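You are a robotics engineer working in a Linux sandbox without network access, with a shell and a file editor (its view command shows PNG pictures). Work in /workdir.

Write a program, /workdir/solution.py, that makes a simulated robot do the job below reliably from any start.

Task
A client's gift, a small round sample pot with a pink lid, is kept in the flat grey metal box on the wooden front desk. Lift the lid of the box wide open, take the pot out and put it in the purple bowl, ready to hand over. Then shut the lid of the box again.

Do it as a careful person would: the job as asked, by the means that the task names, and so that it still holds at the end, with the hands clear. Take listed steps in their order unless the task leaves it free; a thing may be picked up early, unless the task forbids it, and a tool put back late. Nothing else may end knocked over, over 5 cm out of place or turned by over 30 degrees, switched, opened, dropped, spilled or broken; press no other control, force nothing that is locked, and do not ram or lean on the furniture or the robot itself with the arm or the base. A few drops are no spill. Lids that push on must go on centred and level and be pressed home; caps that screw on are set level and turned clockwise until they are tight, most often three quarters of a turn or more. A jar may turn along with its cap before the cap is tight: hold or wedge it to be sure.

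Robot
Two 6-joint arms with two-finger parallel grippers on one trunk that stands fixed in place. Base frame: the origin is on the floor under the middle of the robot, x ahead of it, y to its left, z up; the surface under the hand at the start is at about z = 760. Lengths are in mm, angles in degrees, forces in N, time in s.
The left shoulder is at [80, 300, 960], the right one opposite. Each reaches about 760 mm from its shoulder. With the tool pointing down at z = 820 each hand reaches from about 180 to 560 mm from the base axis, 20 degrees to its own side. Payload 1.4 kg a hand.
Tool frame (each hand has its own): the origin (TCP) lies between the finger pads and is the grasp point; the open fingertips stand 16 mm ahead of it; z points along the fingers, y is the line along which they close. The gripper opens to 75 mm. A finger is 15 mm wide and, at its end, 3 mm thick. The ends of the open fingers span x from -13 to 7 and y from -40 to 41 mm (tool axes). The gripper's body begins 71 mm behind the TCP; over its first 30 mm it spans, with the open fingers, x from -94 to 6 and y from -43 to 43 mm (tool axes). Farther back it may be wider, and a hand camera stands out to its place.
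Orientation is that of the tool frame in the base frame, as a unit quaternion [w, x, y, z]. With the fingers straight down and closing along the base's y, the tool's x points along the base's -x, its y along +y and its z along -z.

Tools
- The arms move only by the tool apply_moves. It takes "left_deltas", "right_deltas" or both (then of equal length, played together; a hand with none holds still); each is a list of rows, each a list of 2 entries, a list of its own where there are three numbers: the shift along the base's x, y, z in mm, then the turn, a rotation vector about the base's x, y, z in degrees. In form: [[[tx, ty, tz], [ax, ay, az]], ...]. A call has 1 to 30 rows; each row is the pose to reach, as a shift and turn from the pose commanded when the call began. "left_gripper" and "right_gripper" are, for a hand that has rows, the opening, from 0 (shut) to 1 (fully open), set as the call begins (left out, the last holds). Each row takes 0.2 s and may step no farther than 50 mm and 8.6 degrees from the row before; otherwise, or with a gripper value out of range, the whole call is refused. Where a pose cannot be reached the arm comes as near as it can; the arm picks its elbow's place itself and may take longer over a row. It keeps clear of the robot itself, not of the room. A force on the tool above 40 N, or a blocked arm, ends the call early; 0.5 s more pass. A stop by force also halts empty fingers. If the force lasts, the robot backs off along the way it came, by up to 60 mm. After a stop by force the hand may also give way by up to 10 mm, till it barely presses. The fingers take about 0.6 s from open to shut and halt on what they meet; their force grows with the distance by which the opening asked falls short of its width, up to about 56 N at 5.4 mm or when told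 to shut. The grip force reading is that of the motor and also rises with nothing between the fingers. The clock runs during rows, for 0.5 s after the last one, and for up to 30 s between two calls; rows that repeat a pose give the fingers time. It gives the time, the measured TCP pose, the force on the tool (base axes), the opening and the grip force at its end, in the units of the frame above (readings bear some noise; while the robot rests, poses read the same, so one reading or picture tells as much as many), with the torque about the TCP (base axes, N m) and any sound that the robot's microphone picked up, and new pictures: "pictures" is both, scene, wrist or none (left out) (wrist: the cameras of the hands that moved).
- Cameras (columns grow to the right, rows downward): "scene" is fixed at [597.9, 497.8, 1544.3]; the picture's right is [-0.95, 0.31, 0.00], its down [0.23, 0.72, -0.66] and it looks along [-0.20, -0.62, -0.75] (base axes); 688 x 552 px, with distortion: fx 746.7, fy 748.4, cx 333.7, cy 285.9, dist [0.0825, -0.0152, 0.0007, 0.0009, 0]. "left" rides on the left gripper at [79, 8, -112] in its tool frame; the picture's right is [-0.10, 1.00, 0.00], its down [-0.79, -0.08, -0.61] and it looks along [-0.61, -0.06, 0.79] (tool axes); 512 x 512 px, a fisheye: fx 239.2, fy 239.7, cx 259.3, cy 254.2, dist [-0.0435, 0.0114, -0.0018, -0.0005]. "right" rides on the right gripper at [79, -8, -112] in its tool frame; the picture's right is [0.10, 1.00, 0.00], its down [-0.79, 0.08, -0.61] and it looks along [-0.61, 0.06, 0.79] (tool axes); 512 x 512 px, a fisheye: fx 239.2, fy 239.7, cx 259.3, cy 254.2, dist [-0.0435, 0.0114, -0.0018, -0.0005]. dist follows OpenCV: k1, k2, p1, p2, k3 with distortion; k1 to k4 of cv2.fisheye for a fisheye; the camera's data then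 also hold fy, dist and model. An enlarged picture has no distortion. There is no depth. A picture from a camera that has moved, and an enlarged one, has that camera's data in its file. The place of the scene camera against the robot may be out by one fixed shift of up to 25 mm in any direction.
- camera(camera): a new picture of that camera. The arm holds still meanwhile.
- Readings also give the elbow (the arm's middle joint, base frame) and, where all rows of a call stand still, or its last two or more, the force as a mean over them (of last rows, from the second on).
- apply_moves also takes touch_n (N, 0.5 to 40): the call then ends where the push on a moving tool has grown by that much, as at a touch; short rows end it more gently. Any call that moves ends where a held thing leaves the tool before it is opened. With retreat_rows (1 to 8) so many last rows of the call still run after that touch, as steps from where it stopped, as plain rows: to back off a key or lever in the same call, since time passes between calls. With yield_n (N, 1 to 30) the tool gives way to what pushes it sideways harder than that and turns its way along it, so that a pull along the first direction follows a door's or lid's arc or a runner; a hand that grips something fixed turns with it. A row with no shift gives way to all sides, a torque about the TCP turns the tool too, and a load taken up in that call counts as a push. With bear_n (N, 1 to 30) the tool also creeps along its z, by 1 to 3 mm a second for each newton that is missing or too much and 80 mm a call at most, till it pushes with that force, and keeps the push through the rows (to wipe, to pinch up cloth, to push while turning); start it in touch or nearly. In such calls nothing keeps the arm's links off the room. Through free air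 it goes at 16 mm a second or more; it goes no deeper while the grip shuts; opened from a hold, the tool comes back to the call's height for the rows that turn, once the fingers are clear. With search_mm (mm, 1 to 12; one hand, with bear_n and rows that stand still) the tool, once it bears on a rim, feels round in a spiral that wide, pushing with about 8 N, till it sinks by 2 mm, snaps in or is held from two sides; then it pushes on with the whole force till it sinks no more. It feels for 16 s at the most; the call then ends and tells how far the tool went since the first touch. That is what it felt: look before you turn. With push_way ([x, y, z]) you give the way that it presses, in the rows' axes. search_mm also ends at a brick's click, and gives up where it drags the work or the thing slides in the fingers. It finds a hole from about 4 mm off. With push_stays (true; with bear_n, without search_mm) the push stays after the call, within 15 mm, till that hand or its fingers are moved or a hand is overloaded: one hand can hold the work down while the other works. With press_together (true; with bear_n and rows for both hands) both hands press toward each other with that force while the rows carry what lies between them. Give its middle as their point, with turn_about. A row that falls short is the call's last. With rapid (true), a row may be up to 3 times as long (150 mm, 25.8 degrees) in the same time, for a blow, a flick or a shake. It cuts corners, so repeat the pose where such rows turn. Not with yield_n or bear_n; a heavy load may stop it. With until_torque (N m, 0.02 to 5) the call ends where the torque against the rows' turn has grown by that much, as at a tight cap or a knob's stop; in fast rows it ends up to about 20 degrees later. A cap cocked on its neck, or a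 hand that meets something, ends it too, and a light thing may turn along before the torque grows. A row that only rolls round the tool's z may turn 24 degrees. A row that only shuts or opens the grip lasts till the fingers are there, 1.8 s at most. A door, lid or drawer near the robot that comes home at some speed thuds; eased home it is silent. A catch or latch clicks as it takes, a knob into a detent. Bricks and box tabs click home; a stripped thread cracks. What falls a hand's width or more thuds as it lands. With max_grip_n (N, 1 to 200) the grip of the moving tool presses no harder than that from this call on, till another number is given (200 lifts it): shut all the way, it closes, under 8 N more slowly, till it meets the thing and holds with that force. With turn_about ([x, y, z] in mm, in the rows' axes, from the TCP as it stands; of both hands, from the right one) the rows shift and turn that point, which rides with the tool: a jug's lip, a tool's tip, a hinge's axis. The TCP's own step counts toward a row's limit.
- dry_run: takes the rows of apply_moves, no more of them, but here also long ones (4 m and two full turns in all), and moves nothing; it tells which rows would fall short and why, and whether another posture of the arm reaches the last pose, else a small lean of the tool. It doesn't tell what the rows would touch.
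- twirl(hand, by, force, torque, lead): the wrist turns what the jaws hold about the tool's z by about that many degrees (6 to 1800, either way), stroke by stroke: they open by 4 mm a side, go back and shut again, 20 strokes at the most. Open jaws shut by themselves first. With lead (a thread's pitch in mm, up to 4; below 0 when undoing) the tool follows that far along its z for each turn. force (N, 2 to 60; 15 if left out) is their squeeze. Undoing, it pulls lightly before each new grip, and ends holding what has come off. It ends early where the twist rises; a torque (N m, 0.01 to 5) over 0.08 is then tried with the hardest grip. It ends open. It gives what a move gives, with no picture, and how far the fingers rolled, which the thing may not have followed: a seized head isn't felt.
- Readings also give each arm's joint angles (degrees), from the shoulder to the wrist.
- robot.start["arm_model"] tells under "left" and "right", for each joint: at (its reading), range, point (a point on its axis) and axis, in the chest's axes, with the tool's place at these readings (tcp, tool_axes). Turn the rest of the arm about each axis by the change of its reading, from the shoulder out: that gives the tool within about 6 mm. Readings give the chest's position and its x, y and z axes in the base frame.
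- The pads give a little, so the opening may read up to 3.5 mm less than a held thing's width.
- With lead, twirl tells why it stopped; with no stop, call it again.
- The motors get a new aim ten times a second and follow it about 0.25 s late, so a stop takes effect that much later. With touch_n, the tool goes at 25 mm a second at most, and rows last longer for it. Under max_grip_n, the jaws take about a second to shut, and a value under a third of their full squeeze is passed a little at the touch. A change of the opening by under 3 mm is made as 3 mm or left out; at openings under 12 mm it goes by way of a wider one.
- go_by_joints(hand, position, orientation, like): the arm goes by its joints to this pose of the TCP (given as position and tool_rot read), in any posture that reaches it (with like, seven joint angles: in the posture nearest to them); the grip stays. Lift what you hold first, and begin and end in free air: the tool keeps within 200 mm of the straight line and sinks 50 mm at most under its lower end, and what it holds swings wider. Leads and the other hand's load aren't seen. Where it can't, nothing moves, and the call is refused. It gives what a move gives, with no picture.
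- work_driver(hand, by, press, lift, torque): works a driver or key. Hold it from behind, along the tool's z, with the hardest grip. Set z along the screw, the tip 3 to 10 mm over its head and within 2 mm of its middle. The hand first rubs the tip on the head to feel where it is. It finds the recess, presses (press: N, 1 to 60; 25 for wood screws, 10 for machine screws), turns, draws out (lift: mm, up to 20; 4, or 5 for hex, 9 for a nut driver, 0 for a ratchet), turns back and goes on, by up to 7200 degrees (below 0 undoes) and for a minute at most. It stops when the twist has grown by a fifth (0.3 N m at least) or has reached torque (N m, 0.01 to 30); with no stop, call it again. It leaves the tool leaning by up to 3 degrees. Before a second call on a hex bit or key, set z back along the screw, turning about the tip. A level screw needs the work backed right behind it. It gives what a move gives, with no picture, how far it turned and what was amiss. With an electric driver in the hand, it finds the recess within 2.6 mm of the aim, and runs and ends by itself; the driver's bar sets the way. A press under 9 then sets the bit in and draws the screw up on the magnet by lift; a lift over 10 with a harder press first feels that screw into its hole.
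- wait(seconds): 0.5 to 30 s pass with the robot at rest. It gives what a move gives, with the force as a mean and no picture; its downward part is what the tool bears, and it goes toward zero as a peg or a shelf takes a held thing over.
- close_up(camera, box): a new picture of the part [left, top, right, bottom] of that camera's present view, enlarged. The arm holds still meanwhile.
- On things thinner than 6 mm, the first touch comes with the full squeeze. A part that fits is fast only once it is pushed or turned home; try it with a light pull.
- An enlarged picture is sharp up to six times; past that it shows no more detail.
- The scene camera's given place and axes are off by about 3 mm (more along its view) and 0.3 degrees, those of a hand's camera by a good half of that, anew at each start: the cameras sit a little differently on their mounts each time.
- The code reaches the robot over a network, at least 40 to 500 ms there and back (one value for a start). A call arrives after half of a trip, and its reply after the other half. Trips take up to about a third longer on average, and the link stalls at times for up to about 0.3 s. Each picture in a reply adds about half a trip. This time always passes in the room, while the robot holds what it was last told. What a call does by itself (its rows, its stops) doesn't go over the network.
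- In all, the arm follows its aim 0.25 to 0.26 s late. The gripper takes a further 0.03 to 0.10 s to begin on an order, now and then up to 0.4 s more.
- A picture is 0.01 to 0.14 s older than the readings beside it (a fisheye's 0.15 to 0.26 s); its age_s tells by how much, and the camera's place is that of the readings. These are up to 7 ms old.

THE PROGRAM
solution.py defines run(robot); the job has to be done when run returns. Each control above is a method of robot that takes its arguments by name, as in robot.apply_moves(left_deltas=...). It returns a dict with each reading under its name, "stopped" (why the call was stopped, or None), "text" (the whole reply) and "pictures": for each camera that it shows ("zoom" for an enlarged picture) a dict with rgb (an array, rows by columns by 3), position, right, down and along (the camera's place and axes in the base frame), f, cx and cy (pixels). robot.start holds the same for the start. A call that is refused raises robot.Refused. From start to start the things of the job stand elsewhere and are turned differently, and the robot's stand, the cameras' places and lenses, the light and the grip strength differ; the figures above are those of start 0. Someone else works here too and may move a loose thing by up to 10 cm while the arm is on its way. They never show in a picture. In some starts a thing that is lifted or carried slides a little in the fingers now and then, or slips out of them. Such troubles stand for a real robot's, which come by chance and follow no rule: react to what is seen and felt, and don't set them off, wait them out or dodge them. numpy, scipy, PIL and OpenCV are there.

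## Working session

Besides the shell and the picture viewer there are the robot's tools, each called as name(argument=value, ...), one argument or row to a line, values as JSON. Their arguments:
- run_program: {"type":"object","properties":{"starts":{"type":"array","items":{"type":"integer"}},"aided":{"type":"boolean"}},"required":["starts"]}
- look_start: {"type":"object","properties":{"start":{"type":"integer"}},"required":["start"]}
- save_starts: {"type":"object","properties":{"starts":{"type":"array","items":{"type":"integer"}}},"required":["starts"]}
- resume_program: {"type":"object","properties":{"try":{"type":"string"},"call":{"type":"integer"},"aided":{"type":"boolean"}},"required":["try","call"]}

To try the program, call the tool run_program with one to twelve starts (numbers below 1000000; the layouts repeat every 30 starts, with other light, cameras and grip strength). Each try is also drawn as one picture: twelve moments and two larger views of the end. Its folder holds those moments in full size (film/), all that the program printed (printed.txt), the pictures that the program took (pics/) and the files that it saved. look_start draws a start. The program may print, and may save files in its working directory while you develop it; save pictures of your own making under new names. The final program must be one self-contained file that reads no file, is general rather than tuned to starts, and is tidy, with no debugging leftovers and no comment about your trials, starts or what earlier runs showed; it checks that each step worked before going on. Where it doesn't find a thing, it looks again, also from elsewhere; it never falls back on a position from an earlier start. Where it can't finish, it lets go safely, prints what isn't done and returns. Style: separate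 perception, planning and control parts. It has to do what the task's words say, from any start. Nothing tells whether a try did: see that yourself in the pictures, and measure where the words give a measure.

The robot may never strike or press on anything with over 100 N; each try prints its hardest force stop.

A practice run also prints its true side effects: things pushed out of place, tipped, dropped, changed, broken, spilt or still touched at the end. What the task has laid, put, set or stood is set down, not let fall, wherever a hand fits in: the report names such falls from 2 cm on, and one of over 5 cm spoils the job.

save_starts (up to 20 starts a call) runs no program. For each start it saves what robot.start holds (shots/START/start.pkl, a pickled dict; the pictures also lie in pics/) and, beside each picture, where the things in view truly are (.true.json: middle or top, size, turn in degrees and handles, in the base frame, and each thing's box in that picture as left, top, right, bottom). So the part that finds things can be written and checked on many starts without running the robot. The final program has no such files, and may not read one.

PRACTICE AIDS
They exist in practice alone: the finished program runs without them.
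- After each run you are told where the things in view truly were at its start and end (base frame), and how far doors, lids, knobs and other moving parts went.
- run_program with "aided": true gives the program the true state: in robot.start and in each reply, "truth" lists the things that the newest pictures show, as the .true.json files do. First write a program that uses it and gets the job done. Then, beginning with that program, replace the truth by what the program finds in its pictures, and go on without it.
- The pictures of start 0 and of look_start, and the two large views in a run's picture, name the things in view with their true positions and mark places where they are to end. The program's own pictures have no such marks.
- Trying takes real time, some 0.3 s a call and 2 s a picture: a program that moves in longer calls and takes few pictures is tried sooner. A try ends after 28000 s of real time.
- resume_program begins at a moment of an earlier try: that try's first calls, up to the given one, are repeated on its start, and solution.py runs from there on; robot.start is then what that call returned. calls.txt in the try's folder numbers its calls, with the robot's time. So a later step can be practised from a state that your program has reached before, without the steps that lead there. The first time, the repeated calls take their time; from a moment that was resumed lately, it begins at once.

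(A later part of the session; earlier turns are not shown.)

```bash
cd /workdir && cat src/25_* src/30_*
```

```text
# ----------------------------------------------------------------------------
# Perception: matching the edges of a known shape to a picture
# ----------------------------------------------------------------------------

STEP, DARK_LINE, LIGHT_LINE, GREY_INSIDE, PINK_INSIDE = range(5)      # how an edge shows


def saturate(contrast):
    return contrast / (contrast + 0.2)


class Edges:
    """Points along the edges of a shape, with their tangents and kinds.

    An outline runs so that the inside lies to its right in the picture."""

    def __init__(self):
        self.points, self.tangents, self.kinds = np.zeros((0, 3)), np.zeros((0, 3)), np.zeros(0, int)

    def add(self, points, tangents, kind, keep=slice(None)):
        self.points = np.vstack([self.points, points[keep]])
        self.tangents = np.vstack([self.tangents, tangents[keep]])
        self.kinds = np.r_[self.kinds, np.full(len(points[keep]), kind)]

    def pixels(self, view, cameras):
        """Pixels and outward pixel normals of the edges for each of several camera poses."""
        p, R = np.array([c.p for c in cameras]), np.array([c.R for c in cameras])
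        uv = view.project((self.points - p[:, None]) @ R)
        along = unit(view.project((self.points + self.tangents - p[:, None]) @ R) - uv)
        return uv, np.stack([along[..., 1], -along[..., 0]], axis=-1)

    def contrast(self, view, uv, normals, scale):
        """How strongly the picture shows each edge at uv."""
        colour = view.colour if scale <= 1 else view.blurred(scale)
        change = sample(colour, uv + scale * normals) - sample(colour, uv - scale * normals)
        step = np.linalg.norm(change, axis=-1)
        light = np.ascontiguousarray(colour[..., 0])
        sides = [sample(light, uv + way * 1.7 * scale * normals) - sample(light, uv) for way in (-1, 1)]
        line_gain = 2.5 * scale if scale <= 2 else 0.0        # a thin line is lost in the blur
        return np.maximum(0, np.choose(self.kinds, [
            step,
            line_gain * np.minimum(*sides),
            -line_gain * np.maximum(*sides),
            0.5 * step + 0.7 * np.maximum(change[..., 1] + change[..., 2], -0.5 * step),
            0.5 * step + 0.7 * np.maximum(change[..., 2] - change[..., 1], -0.5 * step)]))

    def nearest(self, view, uv, normals, reach):
        """For each edge: how far along its normal the picture shows it, how clearly, and if it is in sight."""
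        offsets = np.arange(-reach - 1.5, reach + 1.51, 0.25)[:, None]
        probes = uv + offsets[..., None] * normals
        contrast = self.contrast(view, probes, normals, 1)
        clear = saturate(contrast)
        peak = np.argmax(clear * np.exp(-0.3 * (offsets / reach) ** 2) * (np.abs(offsets) <= reach), axis=0)
        # A step in the logarithm peaks on its dark side; weighing by brightness finds its middle.
        is_line = np.isin(self.kinds, (DARK_LINE, LIGHT_LINE))
        weights = (contrast * np.exp(sample(view.light, probes) * ~is_line)) ** 4 + 1e-12
        miss = offsets[peak, 0]
        for _ in range(2):
            near = weights * (np.abs(offsets - miss) <= 1.5)
            miss = (near * offsets).sum(axis=0) / near.sum(axis=0)
        miss += view.bleed * (self.kinds == GREY_INSIDE)
        shown = view.shows(uv + reach * normals) & view.shows(uv - reach * normals)
        clear = clear[peak, np.arange(len(peak))]
        return miss, clear * (shown & (clear > 0.22) & (np.abs(miss) < reach)), shown

    def scores(self, view, cameras, scale):
        """The mean response for each camera pose; what is out of sight counts as middling."""
        uv, normals = self.pixels(view, cameras)
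        return np.where(view.shows(uv), saturate(self.contrast(view, uv, normals, scale)), 0.3).mean(axis=1)


def outline(corners, eye, spacing):
    """Points and tangents along the outline of a convex solid as seen from `eye`."""
    along = unit(unit(corners - eye).mean(axis=0))
    across = unit(np.cross(along, [0.1, 1.0, 0.2]))
    seen = (corners - eye) @ np.array([across, np.cross(along, across), along]).T
    order = ConvexHull(seen[:, :2] / np.maximum(seen[:, 2:], 1.0)).vertices
    return resample(corners[np.r_[order, order[0]]], spacing)


def in_line_with(corners, eye, points, reach=0.98):
    """For which points the line of sight meets a convex solid, up to `reach` times their distance."""
    planes = ConvexHull(corners).equations
    start = planes[:, :3] @ eye + planes[:, 3] + 1.0
    rate = (points - eye) @ planes[:, :3].T
    crossing = -start / np.where(np.abs(rate) < 1e-9, 1e-9, rate)
    enter = np.where(rate < 0, crossing, 0).max(axis=1)
    return enter < np.where(rate >= 0, crossing, reach).min(axis=1, initial=reach)


Match = namedtuple("Match", "step cov share score")
SEARCH_ROUNDS = (((5, 900), (4, 400), (3, 300), (3, 200), (2, 200), (2, 200), (1.4, 200)),      # blur, tries
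                 ((3, 1500), (2, 1000), (2, 500), (2, 300), (2, 200), (1.4, 200)))


def search(view, shape, place, spread, seed):
    """Random search for the step at which a shape's edges fit the picture best.

    `place(step)` gives the camera's pose in the shape's frame, and `shape(eye, coarseness)` the edges
    that show from there. `spread` is the covariance of the step."""
    random = np.random.default_rng(seed)
    steps, weights = np.linalg.cholesky(spread), np.linspace(1, 0.05, 20) / 10.5
    mean, root = np.zeros(6), np.eye(6)
    for scale, count in SEARCH_ROUNDS[seed % len(SEARCH_ROUNDS)]:
        tries = mean + random.standard_normal((count, 6)) @ root.T
        tries[0] = mean
        scores = shape(place(steps @ mean).p, 1.8).scores(view, [place(steps @ t) for t in tries], scale)
        best = tries[np.argsort(0.002 * (tries ** 2).sum(axis=1) - scores)[:len(weights)]]
        mean = weights @ best
        root = np.linalg.cholesky(0.85 * np.cov(best.T) + 0.15 * root @ root.T + 1e-4 * np.eye(6))
    return steps @ mean


def refine(view, shape, place, spread, step):
    """Pulls the edges onto those of the picture; `share` tells how many of them are met."""
    stiffness = np.linalg.inv(spread)
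    for reach in (5.0, 4.0, 3.0, 2.0, 2.0):
        edges = shape(place(step).p, 1.0)
        uv, normals = edges.pixels(view, [place(step)] + [place(step + 0.1 * e) for e in np.eye(6)])
        slopes = np.sum((uv[1:] - uv[0]) * normals[0], axis=-1).T / 0.1
        miss, clear, shown = edges.nearest(view, uv[0], normals[0], reach)
        change = np.zeros(6)
        for _ in range(6):
            weights = 0.5 * clear / (1 + ((miss - slopes @ change) / (0.3 * reach)) ** 2)
            normal = slopes.T @ (weights[:, None] * slopes) + stiffness
            change = np.linalg.solve(normal, slopes.T @ (weights * miss) - stiffness @ step)
        step = step + change
    met = (clear > 0) & (np.abs(miss - slopes @ change) < 1.3)
    share = met.sum() / max(shown.sum(), 0.3 * len(shown))
    return Match(step, np.linalg.inv(normal), share, edges.scores(view, [place(step)], 1.4)[0])


def match(view, shape, place, spread, tries=4):
    """The best of several searches, each refined."""
    found = [refine(view, shape, place, spread, search(view, shape, place, spread, seed)) for seed in range(tries)]
    return max(found, key=lambda m: m.score)


def match_thing(view, camera, shape, guess, spread, tries=2):
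    """The pose of a thing that lies near `guess`, and the match that gave it."""
    found = match(view, shape, lambda step: guess.moved(step).inverse() * camera, spread, tries)
    return guess.moved(found.step), found


def mount_error(view):
    """How far the camera sits off its given place on the tool, from where it sees the open fingertips."""
    def fingertips(eye, coarseness):
        edges = Edges()
        for side in (-1, 1):
            points, tangents = outline((FINGER_PARTS[0] + [0, view.gap / 2, 0]) * [1, side, 1], eye, coarseness)
            edges.add(points, tangents, STEP, points[:, 2] > -6)
        return edges

    view.free[:] = 1
    found = match(view, fingertips, view.mount.moved, np.diag(np.array([2, 2, 2, 0.1, 0.1, 0.1]) ** 2), tries=2)
    return found.step[:3] if found.share > 0.8 and np.linalg.norm(found.step[:3]) < 7 else np.zeros(3)


def spots(view, camera, feature, corners, height, radius, count):
    """Round patches of about this radius on a level plane in which `feature` stands out, best first."""
    pitch = radius / 8.0
    xs, ys = (np.arange(low, high, pitch) for low, high in np.sort(corners, axis=0).T[:2])
    grid = np.stack(np.meshgrid(xs, ys, [height], indexing="ij"), axis=-1)[:, :, 0]
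    uv = view.project(camera.inverse()(grid))
    plan = sample(feature, uv)
    middle, edge = cv2.GaussianBlur(plan, (0, 0), 3.0), cv2.GaussianBlur(plan, (0, 0), 1.5)
    around = [shift_image(edge, offset, order=1, mode="nearest") for offset in circle([0, 0], [1, 0], [0, 1], 12, 10)]
    standing = (middle - np.sort(around, axis=0)[-3]) * view.shows(uv)
    peaks = np.argwhere((standing == cv2.dilate(standing, np.ones((13, 13), np.uint8))) & (standing > 0.04))
    return [grid[i, j] for i, j in sorted(peaks, key=lambda at: -standing[tuple(at)])[:count]]


# ----------------------------------------------------------------------------
# Perception: the box
# ----------------------------------------------------------------------------
# Box frame: origin on the desk under the middle, x from the lock toward the hinge, z up.

BOX_DEPTH, BOX_WIDTH, BOX_CORNER = 83.4, 125.0, 7.3      # half sizes at the seam; corner radius
SEAM_Z, LID_TOP = 53.3, 82.0
HINGE = np.array([85.0, 0.0, 54.0])
WIDE_OPEN = 105.0
LOCK, LOCK_RADIUS = np.array([-83.8, 0.0, 29.8]), 11.0
HANDLE = np.array([[0, -54, 82.5], [0, -46, 84.8], [0, 46, 84.8], [0, 54, 82.5]], float)


def ring(height, inset):
    """A closed, rounded rectangle round the box, anticlockwise from above."""
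    points = []
    for quarter, (sx, sy) in enumerate(((1, 1), (-1, 1), (-1, -1), (1, -1))):
        a = (quarter + np.linspace(0, 1, 4)) * np.pi / 2
        points.append(np.c_[sx * (BOX_DEPTH - inset - BOX_CORNER) + BOX_CORNER * np.cos(a),
                            sy * (BOX_WIDTH - inset - BOX_CORNER) + BOX_CORNER * np.sin(a),
                            np.full(4, height)])
    points = np.vstack(points)
    return np.vstack([points, points[:1]])


SEAM, RIM, LID_RIM, SHOULDER = ring(SEAM_Z, 0.0), ring(52.6, 1.0), ring(54.0, 0.4), ring(74.7, 0.9)
BODY = np.vstack([ring(0.5, 7.5), ring(52.6, 0.0)])
LID = np.vstack([LID_RIM, SHOULDER, ring(79.2, 7.5), ring(LID_TOP, 13.0)])


def lid_pose(angle):
    """Takes points of the shut lid to where they are when it is open by `angle`."""
    R = turn([0, angle, 0])
    return Pose(HINGE - R @ HINGE, R)


def near_side(line, eye, spacing):
    """Points and tangents of a ring, and which of them lie on walls that face the eye."""
    points, tangents = resample(line, spacing)
    return points, tangents, np.sum(np.cross(tangents, [0, 0, 1]) * unit(eye - points), axis=1) > 0.2


def add_lock(edges, eye):
    if unit(eye - LOCK)[0] < -0.35:
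        rim = circle(LOCK, [0, 1, 0], [0, 0, 1], LOCK_RADIUS, 24)
        points, tangents = resample(np.vstack([rim, rim[:1]]), 2.5)
        edges.add(points, tangents, STEP, points[:, 2] < LOCK[2] + 3)
        edges.add(*resample([LOCK - [0.5, 0, 3.5], LOCK - [0.5, 0, -3.5]], 1.5), DARK_LINE)


def shut_box(eye, coarseness):
    edges, spacing = Edges(), 5.0 * coarseness
    add_lock(edges, eye)
    edges.add(*outline(np.vstack([BODY, LID]), eye, spacing), GREY_INSIDE)
    for line, kind, step in ((SEAM, DARK_LINE, spacing / 2), (SHOULDER, STEP, spacing)):
        points, tangents, near = near_side(line, eye, step)
        edges.add(points, tangents, kind, near)
    if eye[2] > 100:
        edges.add(*resample(HANDLE, spacing), DARK_LINE)
    return edges


def open_box(angle, body=True):
    """The shape of the box with its lid open by `angle`, or of that lid alone."""
    swing = lid_pose(angle)
    lid = swing(LID)

    def shape(eye, coarseness):
        edges, spacing = Edges(), 5.0 * coarseness
        if body:
            add_lock(edges, eye)
            points, tangents = outline(BODY, eye, spacing)
            edges.add(points, tangents, GREY_INSIDE, ~in_line_with(lid, eye, points, 9.0))
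            points, tangents, near = near_side(RIM, eye, spacing / 2)
            edges.add(points, tangents, LIGHT_LINE, near & ~in_line_with(lid, eye, points))
        points, tangents = outline(lid, eye, spacing)
        edges.add(points, tangents, GREY_INSIDE, ~in_line_with(BODY, eye, points, 9.0))
        lid_eye = swing.inverse()(eye)
        for line, shows in ((LID_RIM, lid_eye[2] < SEAM_Z), (SHOULDER, lid_eye[2] > 85)):
            points, tangents, near = near_side(line, lid_eye, spacing)
            points = swing(points)
            edges.add(points, tangents @ swing.R.T, STEP, near & shows & ~in_line_with(BODY, eye, points))
        return edges

    return shape


def box_shape(angle):
    return open_box(angle) if angle > 0 else shut_box


def lid_angle(view, camera, low, high):
    """The angle in a range at which the lid's edges fit the picture best."""
    angles = np.arange(low, high + 0.1, 1.0)
    scores = [open_box(angle, body=False)(camera.p, 1.0).scores(view, [camera], 2)[0] for angle in angles]
    return angles[np.argmax(scores)]


def level_pose(pose):
    """The nearest pose that stands flat on the desk."""
    return Pose([pose.p[0], pose.p[1], DESK_Z], turn([0, 0, rotvec_of(pose.R)[2]]))


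def search_desk(view, camera, angle):
    """Looks for the box all over the desk in front of the camera; gives its pose and the match."""
    shape, random, cells = box_shape(angle), np.random.default_rng(0), []
    for x in range(370, 700, 60):
        for y in range(-130, 360, 60):
            cell = Pose([x, y, DESK_Z])
            steps = random.uniform(-1, 1, (400, 6)) * [30, 30, 8, 0, 0, 20]
            edges = shape(cell.inverse()(camera.p), 2.5)
            scores = edges.scores(view, [cell.moved(step).inverse() * camera for step in steps], 6)
            cells.append((scores.max(), cell.moved(steps[np.argmax(scores)])))
    spread = np.diag(np.array([12, 12, 10, 2.5, 2.5, 5]) ** 2)
    found = [match_thing(view, camera, shape, guess, spread) for _, guess in sorted(cells, key=lambda c: -c[0])[:4]]
    pose, best = max(found, key=lambda f: f[1].score)
    return level_pose(pose), best
```

```bash
cd /workdir && cat src/35_* src/40_*
```

```text
# ----------------------------------------------------------------------------
# Perception: the pot and the bowl
# ----------------------------------------------------------------------------
# Pot frame: origin in the middle, z toward the lid. Bowl frame: origin on the desk under the middle.

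POT_RADIUS, POT_HALF_HEIGHT, POT_LID_HEIGHT = 15.5, 9.5, 8.0
BOWL_RADIUS, BOWL_HEIGHT, BOWL_FLOOR = 50.5, 55.5, 3.5


def hoop(height, radius):
    """A closed, level circle, anticlockwise from above."""
    points = circle([0, 0, height], [1, 0, 0], [0, 1, 0], radius, 36)
    return np.vstack([points, points[:1]])


POT_TOP = hoop(POT_HALF_HEIGHT - 0.5, POT_RADIUS - 0.3)
POT_LID = np.vstack([hoop(POT_HALF_HEIGHT, POT_RADIUS - 1.0), hoop(POT_HALF_HEIGHT - 1.0, POT_RADIUS),
                     hoop(POT_HALF_HEIGHT - POT_LID_HEIGHT, POT_RADIUS)])
POT_BODY = np.vstack([hoop(POT_HALF_HEIGHT - POT_LID_HEIGHT, POT_RADIUS - 0.5),
                      hoop(-POT_HALF_HEIGHT, POT_RADIUS - 0.5)])
BOWL_PROFILE = ((BOWL_HEIGHT, BOWL_RADIUS), (43.0, 47.0), (30.0, 43.0), (12.0, 34.0), (0.5, 24.0))
BOWL_RIM = hoop(BOWL_HEIGHT, BOWL_RADIUS)
BOWL = np.vstack([hoop(*level) for level in BOWL_PROFILE])


def pot_shape(eye, coarseness):
    edges, spacing = Edges(), 1.0 * coarseness
    lid, body = outline(POT_LID, eye, spacing), outline(POT_BODY, eye, 1.5 * spacing)
    if eye[2] > POT_HALF_HEIGHT - POT_LID_HEIGHT:
        edges.add(*lid, PINK_INSIDE)
        edges.add(*body, STEP, ~in_line_with(POT_LID * [1.1, 1.1, 1] + [0, 0, -0.5], eye, body[0], 9.0))
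        points, tangents, near = near_side(POT_TOP, eye, 2 * spacing)
        edges.add(points, tangents, STEP, near)
    else:
        edges.add(*lid, PINK_INSIDE, ~in_line_with(POT_BODY * [1.06, 1.06, 1], eye, lid[0]))
        edges.add(*body, STEP)
    return edges


def bowl_shape(eye, coarseness):
    edges = Edges()
    edges.add(*outline(BOWL, eye, 3.0 * coarseness), PINK_INSIDE)
    points, tangents = resample(BOWL_RIM, 5.0 * coarseness)
    edges.add(points, tangents, STEP, in_line_with(BOWL, eye, points + [0, 0, 1], 9.0))
    return edges


def pinkness(view, camera, points):
    """How much pinker than the wood or the grey metal these points of the room look."""
    uv = view.project(camera.inverse()(points))
    shown = view.shows(uv)
    return np.median(sample(view.red - view.yellow, uv)[shown]) if shown.any() else 0.0


def pot_spots(view, camera, corners, height):
    """Places on a level plane that may be the pot: small, pink or pale, and round."""
    feature = 0.25 * view.light + 0.7 * view.red - view.yellow
    return spots(view, camera, feature, corners, height, POT_RADIUS, 4)


def along_sight(camera, point, across, along, tilt):
    """The covariance of a pose that is known better across the line of sight than along it."""
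    sight = unit(point - camera.p)
    spread = np.diag([across ** 2] * 3 + [tilt ** 2] * 3)
    spread[:3, :3] += along ** 2 * np.outer(sight, sight)
    return spread


def fit_pot(view, camera, top):
    """The pot in an enlarged picture, with its upper side near `top`, however it lies; or None."""
    spread = along_sight(camera, top, 4.0, 18.0, 12.0)
    upright = [(np.eye(3), POT_HALF_HEIGHT - 2)]
    tumbled = [(turn([180, 0, 0]), 3.0)] + [(turn([0, 0, a]) @ turn([0, 90, 0]), 3.0) for a in range(0, 360, 45)]
    found = []
    for ways, tries in ((upright, 3), (tumbled, 1)):
        found += [match_thing(view, camera, pot_shape, Pose(top - drop * UP, R), spread, tries) for R, drop in ways]
        pot, best = max(found, key=lambda f: f[1].score)
        if best.share > 0.7:
            break
    return pot if best.share > 0.6 and -8 < pot.p[2] - DESK_Z < 95 else None


def follow_pot(view, camera, pot):
    """The pot in an enlarged picture, near a pose at which it was seen before; or None."""
    pot, found = match_thing(view, camera, pot_shape, pot, along_sight(camera, pot.p, 4.0, 5.0, 6.0), 3)
    return pot if found.share > 0.6 else None


def find_bowl(view, camera):
    """The pose of the bowl in a picture, or None."""
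    corners = [[250, -520], [750, 420]]
    spread = np.diag(np.array([10, 10, 7, 1.5, 1.5, 1]) ** 2)
    feature = np.clip(view.red - view.yellow, -1, 1) + 0.15 * view.light
    found = [match_thing(view, camera, bowl_shape, Pose([x, y, DESK_Z]), spread)
             for x, y, _ in spots(view, camera, feature, corners, DESK_Z + 45, BOWL_RADIUS, 3)]
    found = [(bowl, fit) for bowl, fit in found if fit.share > 0.55 and abs(bowl.p[2] - DESK_Z) < 25]
    return max(found, key=lambda f: f[1].score)[0] if found else None


# ----------------------------------------------------------------------------
# Perception: where the box and the hands truly are
# ----------------------------------------------------------------------------

class Survey:
    """A Kalman filter over the box's pose and the errors of both arms' readings.

    An arm's error is one offset for each joint, and a rest that holds only near the last look."""

    OFFSET_SPREAD = np.array([0.8, 1.2, 1.2, 2.0, 2.0, 2.5])
    REST_SPREAD = np.array([4.0, 4.0, 4.0, 0.9, 0.9, 0.9])
    LOOK_SPREAD = np.array([0.7, 0.7, 0.7, 0.25, 0.25, 0.25])
    REST_RANGE = 350.0
    SLIDE = (30.0, 4.0)

    def __init__(self, chains):
        self.chains = chains
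        self.box = Pose()
        self.offsets = {hand: slice(6 + 12 * i, 12 + 12 * i) for i, hand in enumerate(chains)}
        self.rests = {hand: slice(12 + 12 * i, 18 + 12 * i) for i, hand in enumerate(chains)}
        self.last_look = {hand: chain.tool for hand, chain in chains.items()}
        self.errors = np.zeros(6 + 12 * len(chains))
        self.cov = np.diag(np.r_[np.zeros(6), np.tile(np.r_[self.OFFSET_SPREAD, self.REST_SPREAD], len(chains))] ** 2)

    def place_box(self, box, shift, yaw):
        """Starts afresh with the box within about `shift` and `yaw` of a pose."""
        self.box = box
        self.cov[:6] = self.cov[:, :6] = 0
        self.cov[:6, :6] = np.diag(np.array([shift, shift, 2.0, 0.1, 0.1, yaw]) ** 2)

    def doubt_box(self, shift, yaw):
        """Allows for the box having slid on the desk."""
        self.cov[:6, :6] += np.diag(np.array([shift, shift, 0, 0, 0, yaw]) ** 2)

    def _kept(self, hand, pose):
        step = self.last_look[hand].step_to(pose) * [1, 1, 1, 3, 3, 3]
        return np.exp(-np.linalg.norm(step) / self.REST_RANGE)

    def tool(self, hand, joints):
        """The best guess of the tool's true pose at these joint readings."""
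        pose = self.chains[hand].pose(joints + self.errors[self.offsets[hand]])
        return pose.moved(self._kept(hand, pose) * self.errors[self.rests[hand]])

    def joints(self, hand, pose, near):
        """The joint readings at which the tool truly has this pose, and the miss in mm."""
        rest = self._kept(hand, pose) * self.errors[self.rests[hand]]
        return self.chains[hand].solve(pose.moved(-rest), near, self.errors[self.offsets[hand]])

    def expect(self, hand, joints, mount):
        """The camera's expected pose in the box frame, and how it changes with the state."""
        rests = self.rests[hand]
        pose, jacobian = self.chains[hand].place(joints + self.errors[self.offsets[hand]])
        kept = self._kept(hand, pose)
        self.last_look[hand] = pose
        self.errors[rests] *= kept
        self.cov[rests] *= kept
        self.cov[:, rests] *= kept
        self.cov[rests, rests] += np.diag((1 - kept ** 2) * self.REST_SPREAD ** 2)
        camera = pose.moved(self.errors[rests]) * mount
        slopes = np.zeros((6, len(self.errors)))
        slopes[:, :6] = -lever(camera.p - self.box.p)
        slopes[:, rests] = lever(camera.p - pose.p)
        slopes[:, self.offsets[hand]] = slopes[:, rests] @ jacobian
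        return self.box.inverse() * camera, np.kron(np.eye(2), self.box.R.T) @ slopes

    def spread(self, slopes, shift=0.0, yaw=0.0):
        """The covariance of what `expect` gave, should the box also have slid by `shift` and `yaw`."""
        slid = slopes[:, :6] * [shift, shift, 0, 0, 0, yaw]
        return slopes @ self.cov @ slopes.T + slid @ slid.T + np.diag(self.LOOK_SPREAD ** 2)

    def learn(self, slopes, step, left_over):
        """Takes in that the camera was `step` from where expected, with covariance `left_over`."""
        spread = self.spread(slopes)
        gain = self.cov @ slopes.T @ np.linalg.inv(spread)
        self.errors += gain @ step
        self.cov -= gain @ (spread - left_over) @ gain.T
        self.box = self.box.moved(self.errors[:6])
        self.errors[:6] = 0

    def sight_box(self, hand, joints, view, angle, unsure=0.0):
        """Learns from a picture of the box whose lid is open by `angle`, give or take `unsure`.

        Gives the lid's angle, or None if the box isn't seen."""
        guess, slopes = self.expect(hand, joints, view.mount)
        if unsure:
            angle = lid_angle(view, guess, max(angle - unsure, 1), angle + unsure)
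        shape, spread = box_shape(angle), self.spread(slopes)
        found = match(view, shape, guess.moved, spread)
        if found.share < 0.68 or surprise(found.step, spread) > 3.5:
            slid = match(view, shape, guess.moved, self.spread(slopes, *self.SLIDE), tries=8)
            found = max(found, slid, key=lambda m: m.score)
            if found.share < 0.6:
                return None
            if surprise(found.step, spread) > 4.5:
                self.doubt_box(*self.SLIDE)
            found = refine(view, shape, guess.moved, self.spread(slopes), found.step)
        self.learn(slopes, found.step, found.cov)
        return angle
```

```bash
cd /workdir && cat src/50_* src/60_*
```

```text
# ----------------------------------------------------------------------------
# Planning: the hands at the lid (poses in the box frame)
# ----------------------------------------------------------------------------

TAB = np.array([-87.5, -10.0, 60.0])        # where the left hand works on the lid's front tab
SEAT = np.array([-60.0, -120.0, 49.5])      # where the right hand bears on the ledge under the lid
PINCH = np.array([0.0, 0.0, 12.5])          # where the pads meet that tab (tool frame)
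NAIL = np.array([0.0, 3.0, 16.0])           # the edge of a shut fingertip (tool frame)
LID_FRONT = np.array([[-92, 57], [-92, 64.5], [-83, 53.5], [-80.5, 53.5], [-81, 76.4], [-76, 80], [-70, 82]])
LID_WEIGHT = 3.3                            # borne at the tab


def pinch_pose(angle):
    """The left fingertips above and below the tab of a lid that is open by `angle`."""
    return tool_pose(lid_pose(angle)(TAB), tool_axes(67, 0, 90), PINCH)


def straddle_pose(angle, depth=22.0, resting_gap=None):
    """The left fingers `depth` over the lid's front wall: centred on it, or with it on the lower finger."""
    pitch = np.interp(angle, [0, 20, 45, 60, 105], [67, 68, 72, 72, 58])
    axes, slant = tool_axes(pitch, 0, 90), np.radians(angle - 90 + pitch)
    across = (LID_FRONT - TAB[[0, 2]]) @ [-np.sin(slant), np.cos(slant)]
    middle = (across.min() + across.max()) / 2 if resting_gap is None else across.min() + resting_gap / 2
    upward = axes[:, 1] * np.sign(axes[2, 1])
    return Pose(lid_pose(angle)(TAB) + middle * upward + (depth - FINGERTIP[2]) * axes[:, 2], axes)


def lid_load(angle):
    """The force that holds the lid at `angle`."""
    return lid_pose(angle).R @ [0, 0, LID_WEIGHT * np.cos(np.radians(angle + 12))]


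def side_pose(inward, up):
    """The shut right fingers pointing at the box's right side, their edge so far from its seat."""
    return tool_pose(SEAT + [0, inward, up], tool_axes(42, 90, 90), NAIL)


def press_pose(z):
    """The shut left fingers over the front of the shut lid, their tips at height z."""
    return tool_pose([-62, 0, z], tool_axes(30, 0, 0), FINGERTIP)


# ----------------------------------------------------------------------------
# Planning: the hand at the pot (poses in the base frame)
# ----------------------------------------------------------------------------

POT_GRASP = np.array([0.0, 0.0, 9.0])       # where the pot's axis passes between the pads (tool frame)
POT = np.vstack([POT_LID, POT_BODY])
REACH_GAP, RELEASE_GAP = 52.0, 43.0


def in_box(box, point):
    return bool(np.all(np.abs(box.inverse()(point)[:2]) < [BOX_DEPTH, BOX_WIDTH]))


def in_bowl(bowl, point):
    return np.linalg.norm((point - bowl.p)[:2]) < BOWL_RADIUS - 10 and point[2] - bowl.p[2] < BOWL_HEIGHT


def box_points(box, pot):
    """Points on the open box, and on whatever it may hold round the pot."""
    swing = lid_pose(WIDE_OPEN)
    lines = [ring(z, 0.0) for z in (15, 35, SEAM_Z)] + [swing(LID_RIM), swing(SHOULDER)]
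    floor = np.mgrid[-80:81:10, -120:121:10, 0:1].reshape(3, -1).T.astype(float)
    walls = np.vstack([resample(line, 4.0)[0] for line in lines] + [swing(floor + [0, 0, LID_TOP])])
    contents = box(floor)
    away = np.linalg.norm(contents[:, :2] - pot.p[:2], axis=1)
    contents[:, 2] = np.minimum(pot.p[2] + 0.5 * (away - 40), DESK_Z + LID_TOP - 5)
    return np.vstack([box(walls), contents[away > 42]])


def bowl_points(bowl):
    return bowl(np.vstack([resample(hoop(z, radius), 4.0)[0] for z, radius in BOWL_PROFILE]))


class Hand:
    """The room that the hand takes up at one opening."""

    def __init__(self, gap):
        fingers = [(part + [0, gap / 2, 0]) * [1, side, 1] for side in (-1, 1) for part in FINGER_PARTS]
        solids = fingers + [GRIPPER_BODY, CAMERA_BODY, WRIST]
        self.corners = np.vstack(solids)
        self.faces = [ConvexHull(solid).equations for solid in solids]

    def clearance(self, tool, obstacles):
        """About how near the hand comes to the desk and to the points."""
        near = tool.inverse()(obstacles)
        return min(tool(self.corners)[:, 2].min() - DESK_Z + 5,
                   *((near @ faces[:, :3].T + faces[:, 3]).max(axis=1).min() for faces in self.faces))


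def way_out(tool):
    """The direction, as near to up as may be, in which the fingers pass along a thing between them."""
    return unit(UP - tool.R[:, 1] * tool.R[2, 1])


def cheapest(choices, hand, obstacles, reaches):
    """Of (cost, pose) pairs the pose of least cost, counting tight places, that the arm reaches; or None."""
    rated = []
    for cost, pose in choices:
        clearance = hand.clearance(pose, obstacles)
        if clearance > 0:
            rated.append((cost + 3.0 * max(0.0, 10.0 - clearance), pose))
    for _, pose in sorted(rated, key=lambda r: r[0]):
        if reaches(pose) and reaches(pose.shifted(70 * way_out(pose))):
            return pose
    return None


def heading_to(point):
    """The direction in which the right arm points when its hand is over this point."""
    return np.degrees(np.arctan2(point[1] + 300, point[0] - 80))


def plan_grasp(pot, obstacles, reaches):
    """A pose at which the right hand's pads close on the round side of the pot, or None."""
    axis, choices = pot.R[:, 2], []
    point = pot.p + 5.0 * axis[2] * axis
    easy = tool_axes(15, heading_to(pot.p))
    for closing in circle([0, 0, 0], pot.R[:, 0], pot.R[:, 1], 1.0, 36):
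        for lean in range(-180, 180, 4):
            along = turn(lean * closing) @ -axis
            axes = np.array([np.cross(closing, along), closing, along]).T
            strain = np.linalg.norm(rotvec_of(axes @ easy.T))
            if along[2] < -0.5 and abs(closing[2]) < 0.5 and strain < 110:
                choices.append((0.6 * abs(lean) + 0.4 * strain, tool_pose(point, axes, POT_GRASP)))
    return cheapest(choices, Hand(REACH_GAP), obstacles, reaches)


def plan_release(held, spot, obstacles, reaches):
    """A pose that sets the pot, which lies at `held` in the tool frame, down on a spot, or None."""
    choices = []
    for pitch in range(-20, 50, 4):
        for swing in range(-45, 46, 15):
            axes = tool_axes(pitch, heading_to(spot) + swing)
            tilt = np.degrees(np.arccos(np.clip((axes @ held.R)[2, 2], -1, 1)))
            drop = (POT @ (axes @ held.R).T)[:, 2].min()
            cost = min(tilt, 40 + abs(tilt - 90), 220 - tilt) + 0.1 * abs(swing)
            choices.append((cost, tool_pose(spot - drop * UP, axes, held.p)))
    return cheapest(choices, Hand(RELEASE_GAP), obstacles, reaches)


# ----------------------------------------------------------------------------
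# Control: one arm
# ----------------------------------------------------------------------------

class Arm:
    """Moves one hand to true poses, making up for the give and the friction of its joints."""

    STIFFNESS = np.array([80, 80, 80, 10, 10, 10.0])          # N m for each radian
    FRICTION = np.array([0.15, 0.4, 0.3, 0.3, 0.2, 0.2])      # degrees by which a joint trails

    def __init__(self, robot, hand, survey):
        self.robot, self.hand, self.survey = robot, hand, survey
        self.chain = survey.chains[hand]
        self.take(robot.start)
        self.command = self.read
        self.aim = self.joints
        self.trim = np.zeros(6)
        self.mount_error = mount_error(View(robot.start["pictures"][hand], self.read, self.gap))

    def take(self, reply):
        w, x, y, z = reply[self.hand + "_tool_rot"]
        self.read = Pose(reply[self.hand + "_position"], Rotation.from_quat([x, y, z, w]).as_matrix())
        self.joints, _ = self.chain.solve(self.read, np.array(reply[self.hand + "_joint angles"])[self.chain.used])
        self.gap = reply[self.hand + "_finger_gap"]
        self.reply = reply

    @property
    def pose(self):
        return self.survey.tool(self.hand, self.joints)

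    def reaches(self, pose, margin=3.0):
        joints, miss = self.survey.joints(self.hand, pose, self.joints)
        return miss < 1.0 and np.all(joints > self.chain.low + margin) and np.all(joints < self.chain.high - margin)

    def _give(self, joints, force, at):
        """How far the joints yield when the tool pushes with `force` at its point `at`."""
        tool, jacobian = self.chain.place(joints)
        torques = np.degrees(jacobian[:3].T @ force) + jacobian[3:].T @ np.cross(tool.R @ at, force)
        return np.degrees(torques / 1000 / self.STIFFNESS)

    def move(self, poses, force=(0, 0, 0), at=FINGERTIP, free=True, gap=None, pace=35.0, **options):
        """Goes through the poses, `pace` mm a row, pushing with `force`.

        Gives False if it ended early because the grip gave way."""
        commands, before = [], self.joints
        for pose in poses:
            self.aim, _ = self.survey.joints(self.hand, pose, before)
            extra = self._give(self.aim, np.asarray(force, float), np.asarray(at, float))
            if free:
                extra += self.FRICTION * np.clip((self.aim - before) / 0.2, -1, 1)
            commands.append(self.chain.pose(np.clip(self.aim + self.trim + extra, self.chain.low, self.chain.high)))
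            before = self.aim
        if gap is not None:
            options[self.hand + "_gripper"] = float(np.clip(gap / FULL_GAP, 0, 1))
        return self._send(commands, pace, options)

    def _send(self, commands, pace, options):
        rows, last = [], self.command
        for command in commands:
            step = last.step_to(command)
            count = int(max(np.linalg.norm(step[:3]), 5 * np.linalg.norm(step[3:])) / pace) + 1
            rows += [last.moved(step * (i + 1) / count) for i in range(count)]
            last = command
        for first in range(0, len(rows), 30):
            batch = rows[first:first + 30]
            deltas = [self.command.step_to(row).reshape(2, 3).tolist() for row in batch]
            self.take(self.robot.apply_moves(**{self.hand + "_deltas": deltas}, **options))
            self.command = self.read if self.reply["stopped"] else batch[-1]
            if self.reply["stopped"]:
                if "held thing" in self.reply["stopped"]:
                    return False
                raise Trouble(self.reply["stopped"])
        return True

    def correct(self, share=0.7):
        """Learns from how far the last move fell short."""
        self.trim = np.clip(self.trim + share * np.clip(self.aim - self.joints, -1.5, 1.5), -3, 3)

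    def settle(self, pose, tolerance, tries=4, **options):
        """Goes to a pose, and closes in till the fingertips are within the tolerance."""
        for _ in range(tries):
            if not self.move([pose], **options):
                return False
            if np.linalg.norm(self.pose(FINGERTIP) - pose(FINGERTIP)) < tolerance:
                return True
            self.correct()
        return False

    def rest(self):
        """The pose at which the hand has come to rest against something, as a base for pushes of known force."""
        self.trim = np.zeros(6)
        return self.pose

    def back_off(self, distance, **options):
        """Draws the fingers straight back."""
        self.move([self.pose.shifted(-distance * self.pose.R[:, 2])] * 2, pace=15, **options)

    def look(self):
        """A picture from the hand's camera, once the arm is at rest."""
        self.take(self.robot.wait(seconds=0.5))
        picture = self.robot.camera(camera=self.hand)["pictures"][self.hand]
        return View(picture, self.read, self.gap, self.mount_error)

    def zoom(self, view, point, radius):
        """An enlarged picture of what lies within `radius` of a point; the arm must not have moved since `view`."""
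        seen = (self.pose * view.mount).inverse()(point)
        half = max(30.0, view.focal[0] * radius / np.linalg.norm(seen))
        middle = np.clip(view.project(seen), half, np.array(view.light.shape[::-1]) - half)
        box = [int(v) for v in np.r_[middle - half, middle + half]]
        picture = self.robot.close_up(camera=self.hand, box=box)["pictures"]["zoom"]
        return View(picture, self.read, self.gap, self.mount_error, shrink=2)
```

```bash
cd /workdir && cat src/70_* dev/wrap.py dev/mk.sh dev/sum.sh
```

```text
# ----------------------------------------------------------------------------
# Control: the job
# ----------------------------------------------------------------------------

PARKED = {"left": Pose([380, 330, 1000], tool_axes(0)), "right": Pose([380, -300, 1000], tool_axes(10, 20))}
OVERVIEWS = (Pose([345, 170, 985], tool_axes(35)), Pose([400, 110, 1040], tool_axes(20)),
             Pose([360, 30, 1020], tool_axes(32, 10)), Pose([360, 280, 1020], tool_axes(32, -15)))
FRONT_VIEW = tool_pose([-160, 60, 200], tool_axes(35))           # these in the box frame
ABOVE_BOX = tool_pose([-80, 120, 260], tool_axes(25))
INSIDE_VIEW = tool_pose([-10, 20, 170], tool_axes(20))
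SIDE_VIEW = tool_pose([-60, -200, 190], tool_axes(25, 25))
CARRY_Z = DESK_Z + 105.0
POT_GRIP, LID_GRIP, FULL_GRIP = 15, 10, 200


class Job:
    """The steps of the job; each raises Trouble where a check fails, and may then be begun again."""

    def __init__(self, robot):
        self.survey = Survey({hand: Chain(robot.start, hand) for hand in PARKED})
        self.left, self.right = (Arm(robot, hand, self.survey) for hand in PARKED)
        self.angle = 0.0         # of the lid
        self.bowl = None

    @property
    def box(self):
        return self.survey.box

    # Looking for the box

    def sight(self, arm, unsure=0.0):
        """Looks at the box, to learn where it and the hand truly are."""
        view = arm.look()
        angle = self.survey.sight_box(arm.hand, arm.joints, view, self.angle, unsure)
        if angle is None:
            raise Trouble("the box doesn't show where it was")
        self.angle = angle
        return view

    def close_in(self, arm, pose, tolerance, **options):
        """Goes to a pose in the box frame, till a look from there bears it out."""
        for _ in range(4):
            arm.settle(self.box * pose, tolerance, tries=3, **options)
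            before = self.box.inverse()(arm.pose.p)
            self.sight(arm)
            if np.linalg.norm(self.box.inverse()(arm.pose.p) - before) < 3 * tolerance:
                return
        raise Trouble("the looks at the box don't agree")

    def find_box(self):
        """Finds the box afresh, shut or open."""
        arm = self.left
        arm.move([PARKED["left"]], gap=FULL_GAP)
        for overview in OVERVIEWS:
            arm.move([overview])
            view = arm.look()
            found = {angle: search_desk(view, arm.pose * view.mount, angle) for angle in (0.0, WIDE_OPEN)}
            self.angle = max(found, key=lambda angle: found[angle][1].score)
            box, fit = found[self.angle]
            if fit.share > 0.64:
                self.survey.place_box(box, 25, 6)
                return self.close_in(arm, FRONT_VIEW, 4)
        raise Trouble("the box isn't to be seen")

    # Opening the lid

    def open_lid(self):
        self.find_box()
        if self.angle == 0:
            seat = self.brace_box()
            self.pinch_tab()
            self.release_catch(seat)
            self.prop_lid()
            self.swing_open()

    def bear_down(self, seat, down):
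        """The right fingertip presses into the seam and down on the box; gives the inward force."""
        inward = 3.0 + 0.35 * down
        self.right.move([seat] * 2, force=self.box.R @ [0, inward, -down], at=NAIL, pace=8, free=False)
        return inward

    def brace_box(self):
        """Seats the right fingertip on the ledge under the lid, to hold the light box down; gives its pose."""
        arm = self.right
        arm.move([PARKED["right"], self.box * side_pose(-40, 95)], gap=0, max_grip_n=FULL_GRIP)
        self.close_in(arm, side_pose(-28, 45), 3)
        self.close_in(arm, side_pose(-12, 14), 1.5)
        arm.settle(self.box * side_pose(-3, 8), 1.5)
        arm.move([self.box * side_pose(1, 8)] * 2, force=self.box.R @ [0, 3, 0], at=NAIL, pace=8, free=False)
        wall = arm.rest()
        for down in (3, 6):
            self.bear_down(wall, down)
        if abs(self.box.inverse()(arm.pose(NAIL))[2] - SEAT[2]) > 6:
            raise Trouble("the fingertip missed the ledge")
        return arm.rest()

    def pinch_tab(self):
        arm, pinch = self.left, pinch_pose(0)
        arm.move([self.box * pinch.shifted([-35, 0, 72])], gap=52, max_grip_n=FULL_GRIP)
        self.close_in(arm, pinch.shifted([-25, 0, -4]), 3)
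        self.close_in(arm, pinch.shifted([-12, 0, 0]), 1.5)
        arm.settle(self.box * pinch.shifted([-9, 0, 0]), 1, gap=19)
        for ahead in (-4, 0, 2):
            arm.move([self.box * pinch.shifted([ahead, 0, 0])])
            arm.correct(0.4)
        arm.move([self.box * pinch.shifted([2, 0, 0])] * 3, gap=0)
        if not 5 < arm.gap < 14:
            raise Trouble("the fingers missed the lid's tab")

    def release_catch(self, seat):
        """Pulls the tab up, and bears down on the box, harder and harder till the catch lets go."""
        left, right = self.left, self.right
        pinched = left.rest()
        for pull in range(4, 30, 2):
            inward = self.bear_down(seat, max(6, pull - 2))
            left.move([pinched] * 2, force=self.box.R @ [-0.3 * pull, 3 - inward, pull], at=PINCH, pace=8, free=False)
            right.take(left.reply)
            box_rise = right.pose(NAIL)[2] - seat(NAIL)[2]
            if left.gap < 3 or not -12 < box_rise < 4:
                left.move([pinched] * 2, pace=8, free=False)
                raise Trouble("a hand lost its hold at the catch")
            if left.pose(PINCH)[2] - pinched(PINCH)[2] > 12:
                return self.bear_down(seat, 5)
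        raise Trouble("the catch doesn't let go")

    def prop_lid(self):
        """Lifts the lid a little, and lays it on the right finger, so that the left can take a deeper hold."""
        left, right = self.left, self.right
        for angle in (12, 18, 24):
            left.move([self.box * pinch_pose(angle)], force=self.box.R @ lid_load(angle), pace=12)
            left.correct()
        if left.gap < 3:
            raise Trouble("the tab slipped out of the fingers")
        right.move([self.box * side_pose(*way) for way in ((-2, 3), (-4, 19), (11, 13))], pace=12)
        right.settle(self.box * side_pose(23, 3), 2, tries=3, pace=12)
        right.move([self.box * side_pose(23, 5)], force=[0, 1, 2.5])
        left.move([left.pose] * 3, gap=40, force=self.box.R @ lid_load(24) / 2)
        right.settle(self.box * side_pose(23, 9), 2, tries=3, force=[0, 2, 3.5])
        left.back_off(25, gap=FULL_GAP)
        right.settle(self.box * side_pose(23, 9), 2, tries=3, force=[0, 2, 3.5])
        self.angle = 22
        self.survey.doubt_box(2, 0.7)
        self.sight(left, unsure=12)
        if self.angle < 14:
            raise Trouble("the lid doesn't lie on the finger")

    def swing(self, angles, resting_gap=None):
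        """Takes the lid, which the left hand holds or bears, through these angles."""
        for angle in angles:
            if self.left.move([self.box * straddle_pose(angle, resting_gap=resting_gap)],
                              force=self.box.R @ lid_load(angle), pace=12):
                self.left.correct()
            if self.left.gap < 3:
                raise Trouble("the lid slipped out of the fingers")
            self.angle = angle

    def swing_open(self):
        left, right = self.left, self.right
        left.settle(self.box * straddle_pose(self.angle, depth=-5), 3, tries=3, pace=10)
        left.settle(self.box * straddle_pose(self.angle), 2, tries=3, pace=10)
        left.move([self.box * straddle_pose(self.angle + 1)] * 2, gap=38)
        left.move([self.box * straddle_pose(self.angle + 2)] * 6, gap=0, max_grip_n=LID_GRIP,
                  force=self.box.R @ lid_load(self.angle))
        self.swing((32, 40))
        right.move([self.box * side_pose(23, 9), self.box * side_pose(-24, 48), self.box * SIDE_VIEW])
        self.swing((48, 56, 64, 72, 80, 88, 96, 103))
        left.move([left.pose] * 3, gap=30)
        left.back_off(70)
        self.angle = WIDE_OPEN
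        self.survey.doubt_box(3, 1)
        left.move([self.box * ABOVE_BOX, self.box * FRONT_VIEW], gap=FULL_GAP)
        self.sight(left)

    # Moving the pot

    def move_pot(self):
        self.left.move([self.box * INSIDE_VIEW])
        view = self.sight(self.left)
        pot = self.spot_pot(self.left, view, self.box([[-90, -130, 0], [90, 130, 0]]), DESK_Z + 50)
        self.left.move([self.box * ABOVE_BOX, PARKED["left"]])
        if pot is None:
            raise Trouble("the pot isn't to be seen")
        self.right.move([self.box * SIDE_VIEW], gap=REACH_GAP)
        view = self.sight(self.right)
        self.bowl = find_bowl(view, self.right.pose * view.mount)
        if self.bowl is None:
            raise Trouble("the bowl isn't to be seen")
        held = self.pick(pot)
        self.place(held)

    def spot_pot(self, arm, view, corners, height):
        for top in pot_spots(view, arm.pose * view.mount, corners, height):
            zoom = arm.zoom(view, top, 45)
            pot = fit_pot(zoom, arm.pose * zoom.mount, top)
            if pot is not None:
                return pot
        return None

    def obstacles(self, pot):
        return np.vstack([box_points(self.box, pot), bowl_points(self.bowl)])

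    def pick(self, pot):
        """Takes the pot with the right hand and lifts it; gives its pose in the tool frame."""
        arm = self.right
        grasp = plan_grasp(pot, self.obstacles(pot), arm.reaches)
        if grasp is None:
            raise Trouble("the hand can't get at the pot")
        arm.move([grasp.shifted(100 * way_out(grasp))], gap=REACH_GAP)
        for height in (70, 35):
            arm.settle(grasp.shifted(height * way_out(grasp)), 2, tries=3)
            view = self.sight(arm)
            zoom = arm.zoom(view, pot.p, 45)
            seen = follow_pot(zoom, arm.pose * zoom.mount, pot)
            if seen is None:
                raise Trouble("the pot isn't where it was")
            grasp, pot = grasp.shifted(seen.p - pot.p), seen
        arm.settle(grasp.shifted(15 * way_out(grasp)), 1.5, tries=3, pace=12)
        arm.settle(grasp, 1.5, tries=3, pace=8)
        arm.move([grasp] * 7, gap=0, max_grip_n=POT_GRIP)
        held = arm.pose.inverse() * pot
        held.p[1] = 0
        self.check_grip()
        arm.move([grasp.shifted(25 * way_out(grasp))], pace=8)
        arm.move([grasp.shifted((CARRY_Z - pot.p[2]) * UP)], pace=15)
        self.check_grip()
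        return held

    def check_grip(self):
        if not 25 < self.right.gap < 36:
            raise Trouble("the pot isn't in the fingers")

    def place(self, held):
        arm = self.right
        for _ in range(4):
            release = plan_release(held, self.bowl([0, 0, BOWL_FLOOR + 2]), bowl_points(self.bowl), arm.reaches)
            if release is None:
                raise Trouble("the hand can't get into the bowl")
            arm.settle(release.shifted((CARRY_Z - release(held.p)[2]) * UP), 3, tries=3, pace=25)
            self.check_grip()
            view, before = arm.look(), self.bowl
            self.bowl = find_bowl(view, arm.pose * view.mount)
            if self.bowl is None:
                raise Trouble("the bowl isn't to be seen")
            if np.linalg.norm(self.bowl.p - before.p) < 4:
                break
        release = release.shifted(self.bowl.p - before.p)
        arm.settle(release.shifted(25 * UP), 2, tries=3, pace=15)
        arm.settle(release, 2, tries=2, pace=8)
        self.check_grip()
        arm.move([release] * 4, gap=RELEASE_GAP)
        arm.move([release.shifted(30 * UP), release.shifted(90 * UP)], pace=15)
        arm.move([release.shifted(90 * UP)], gap=FULL_GAP)
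        view = arm.look()
        arm.zoom(view, self.bowl([0, 0, 20]), 45)
        arm.move([tool_pose(self.bowl([30, 0, 150]), tool_axes(15, heading_to(self.bowl.p)))])
        arm.zoom(arm.look(), self.bowl([0, 0, 20]), 45)
        arm.move([PARKED["right"]])

    # Shutting the lid

    def shut_lid(self):
        arm = self.left
        arm.move([self.box * ABOVE_BOX, self.box * FRONT_VIEW])
        self.sight(arm)
        arm.move([self.box * ABOVE_BOX], gap=36)
        self.close_in(arm, straddle_pose(WIDE_OPEN, depth=-55), 3)
        arm.settle(self.box * straddle_pose(WIDE_OPEN, depth=-15), 2, tries=3)
        arm.settle(self.box * straddle_pose(WIDE_OPEN, depth=20), 2, tries=3, pace=12)
        arm.move([self.box * straddle_pose(WIDE_OPEN, depth=20)] * 6, gap=0, max_grip_n=LID_GRIP)
        self.swing((97, 88, 80, 72, 64, 56))
        arm.move([self.box * straddle_pose(52, resting_gap=40)] * 3, gap=40, force=self.box.R @ lid_load(52))
        self.swing((46, 38, 30, 23, 16, 10), resting_gap=40)
        self.lay_lid_down()
        self.press_lid()
        arm.move([self.box * FRONT_VIEW], gap=FULL_GAP)
        self.sight(arm)
        arm.move([PARKED["left"]])

    def lay_lid_down(self):
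        """Draws the lower finger out from under the lid's edge, lowering the lid by its tab."""
        arm, load = self.left, self.box.R @ lid_load(4)
        arm.settle(self.box * straddle_pose(4, 14, 40), 1.5, force=load, pace=8)
        arm.settle(self.box * straddle_pose(4, 3, 40), 1.5, tries=3, force=load, pace=5)
        arm.move([self.box * straddle_pose(4, 3, 40).shifted([0, 0, -12])], force=load / 2, pace=4)
        arm.move([self.box * straddle_pose(4, -25, 40).shifted([0, 0, -12])], pace=10)
        self.angle = 0
        self.survey.doubt_box(3, 1)
        self.sight(arm)

    def press_lid(self):
        """Presses the lid home on its catch."""
        arm = self.left
        arm.move([self.box * pinch_pose(0).shifted([-35, 0, 72]), self.box * press_pose(115)], gap=0,
                 max_grip_n=FULL_GRIP)
        arm.settle(self.box * press_pose(95), 2, tries=3)
        arm.move([self.box * press_pose(LID_TOP + 2)] * 2, force=[0, 0, -3], pace=8, free=False)
        touch = arm.rest()
        for push in (8, 14, 20, 26, 32):
            arm.move([touch] * 2, force=[0, 0, -push], pace=8, free=False)
            if arm.reply.get("heard"):
                break
        arm.move([touch, self.box * press_pose(130)], pace=15)


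def run(robot):
    job = Job(robot)
    job.open_lid()
    job.move_pot()
    job.shut_lid()


# ---- dev logging ----
import pickle,time,traceback
np.set_printoptions(precision=1,suppress=True,linewidth=200)
LOG=[];NOTES=[];G={}
OUT=open('dev.txt','w')
def say(*a):print(*a,file=OUT);OUT.flush()
class Spy:
    def __init__(s,robot):s.r=robot;s.start=robot.start;s.last=robot.start;s.Refused=robot.Refused;s.n=0;s.tag=''
    def __getattr__(s,k):
        f=getattr(s.r,k)
        def g(**a):
            o=f(**a);s.n+=1
            s.last=dict(s.last,**o);s.last.pop('heard',None)
            if 'heard' in o:s.last['heard']=o['heard'];say('   HEARD',s.n,o['heard'])
            s.last['call']=(s.n,k,{x:y for x,y in a.items() if 'deltas' not in x});s.last['tag']=s.tag
            j=G.get('job')
            if j:s.last['est']={'left':(j.left.pose.p,j.left.pose.R),'right':(j.right.pose.p,j.right.pose.R),'box':(j.box.p,j.box.R),'angle':j.angle}
            LOG.append(s.last)
            if o.get('stopped'):say('   STOP',s.n,o['stopped'][:70])
            return o
        return g
def truth(name):
    for x in G['robot'].last.get('truth',[]):
        if x['name']==name:return x
def off():
    t=truth('cash box lid')
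    return G['job'].box(HINGE)-t['pivot'] if t else np.zeros(3)
def state():
    t=truth('cash box lid');p=truth('sample pot of cream');b=truth('mask bowl');j=G['job'];r=G['robot']
    return 't=%.0f'%r.last['clock']+(' lid %s piv %s off %s'%(t['now'],t['pivot'],off()) if t else '')+(' pot %s tilt %s'%(p['centre'],p['tilt']) if p else '')+(' bowl %s'%b['centre'] if b else '')+' gaps %s %s'%(j.left.gap,j.right.gap)
def wrap_method(name):
    f=getattr(Job,name)
    def g(self,*a,**k):
        G['job']=self;r=G['robot'];old=r.tag;r.tag=name
        try:o=f(self,*a,**k)
        except Exception as e:say('%4d %s FAILED %r'%(r.n,name,e),state());raise
        finally:r.tag=old
        say('%4d %s'%(r.n,name),state());return o
    setattr(Job,name,g)
for _n in 'find_box brace_box pinch_tab release_catch prop_lid swing swing_open pick place lay_lid_down press_lid shut_lid withdraw find_pot'.split():
    if hasattr(Job,_n):wrap_method(_n)
_learn=Survey.learn
def learn(self,slopes,step,left):
    C=self.spread(slopes);say('%4d   look'%G['robot'].n,step,'maha %.1f'%np.sqrt(step@np.linalg.solve(C,step)),'share %.2f'%G.get('share',0));_learn(self,slopes,step,left)
Survey.learn=learn
_match=match
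def match(*a,**k):
    m=_match(*a,**k);G['share']=m.share;return m
def wrap_thing(fn,name,dz):
    f=globals()[fn]
    def g(*a,**k):
        t0=time.process_time();o=f(*a,**k);t=truth(name);P=o[0] if isinstance(o,tuple) else o
        say('%4d   %s'%(G['robot'].n,fn),None if P is None else (P.p-off()-t['centre']+[0,0,dz] if t else P.p),'' if P is None else P.R[:,2]*10,'share %.2f cpu %.1f'%(G.get('share',0),time.process_time()-t0));return o
    globals()[fn]=g
for _a in (('fit_pot','sample pot of cream',0),('follow_pot','sample pot of cream',0),('find_bowl','mask bowl',28),('follow_bowl','mask bowl',28)):
    if _a[0] in globals():wrap_thing(*_a)
_bear=Job.bear_down
def bear(self,seat,down):
    o=_bear(self,seat,down);I=self.box.inverse();say('       bear',down,I(self.right.pose(NAIL))[1:],'left',I(self.left.pose(PINCH)),self.left.gap);return o
Job.bear_down=bear
_run=run
def run(robot):
    G['robot']=robot=Spy(robot)
    try:_run(robot)
    except Exception:
        say(traceback.format_exc()[-700:]);print('EXC')
    finally:pickle.dump(LOG,open('log.pkl','wb'))
#!/bin/bash
# dev/mk.sh [extra]: sources + logging (+ an experiment) -> solution.py;  dev/mk.sh final: sources only
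cd /workdir
if [ "$1" = final ]; then cat src/[0-9]*.py > solution.py; else cat src/[0-9]*.py ${1:+dev/$1.py} dev/wrap.py > solution.py; fi
python3 -m py_compile solution.py && echo ok
#!/bin/bash
# dev/sum.sh RUN [grep -v pattern]
for d in /workdir/runs/$1_*; do echo "== $d"; grep -v "${2:-   look\|  bear }" $d/dev.txt | sed 's/ bowl \[[^]]*\]//; s/\.0\([],]\)/\1/g' | cut -c1-${3:-150}; done
```

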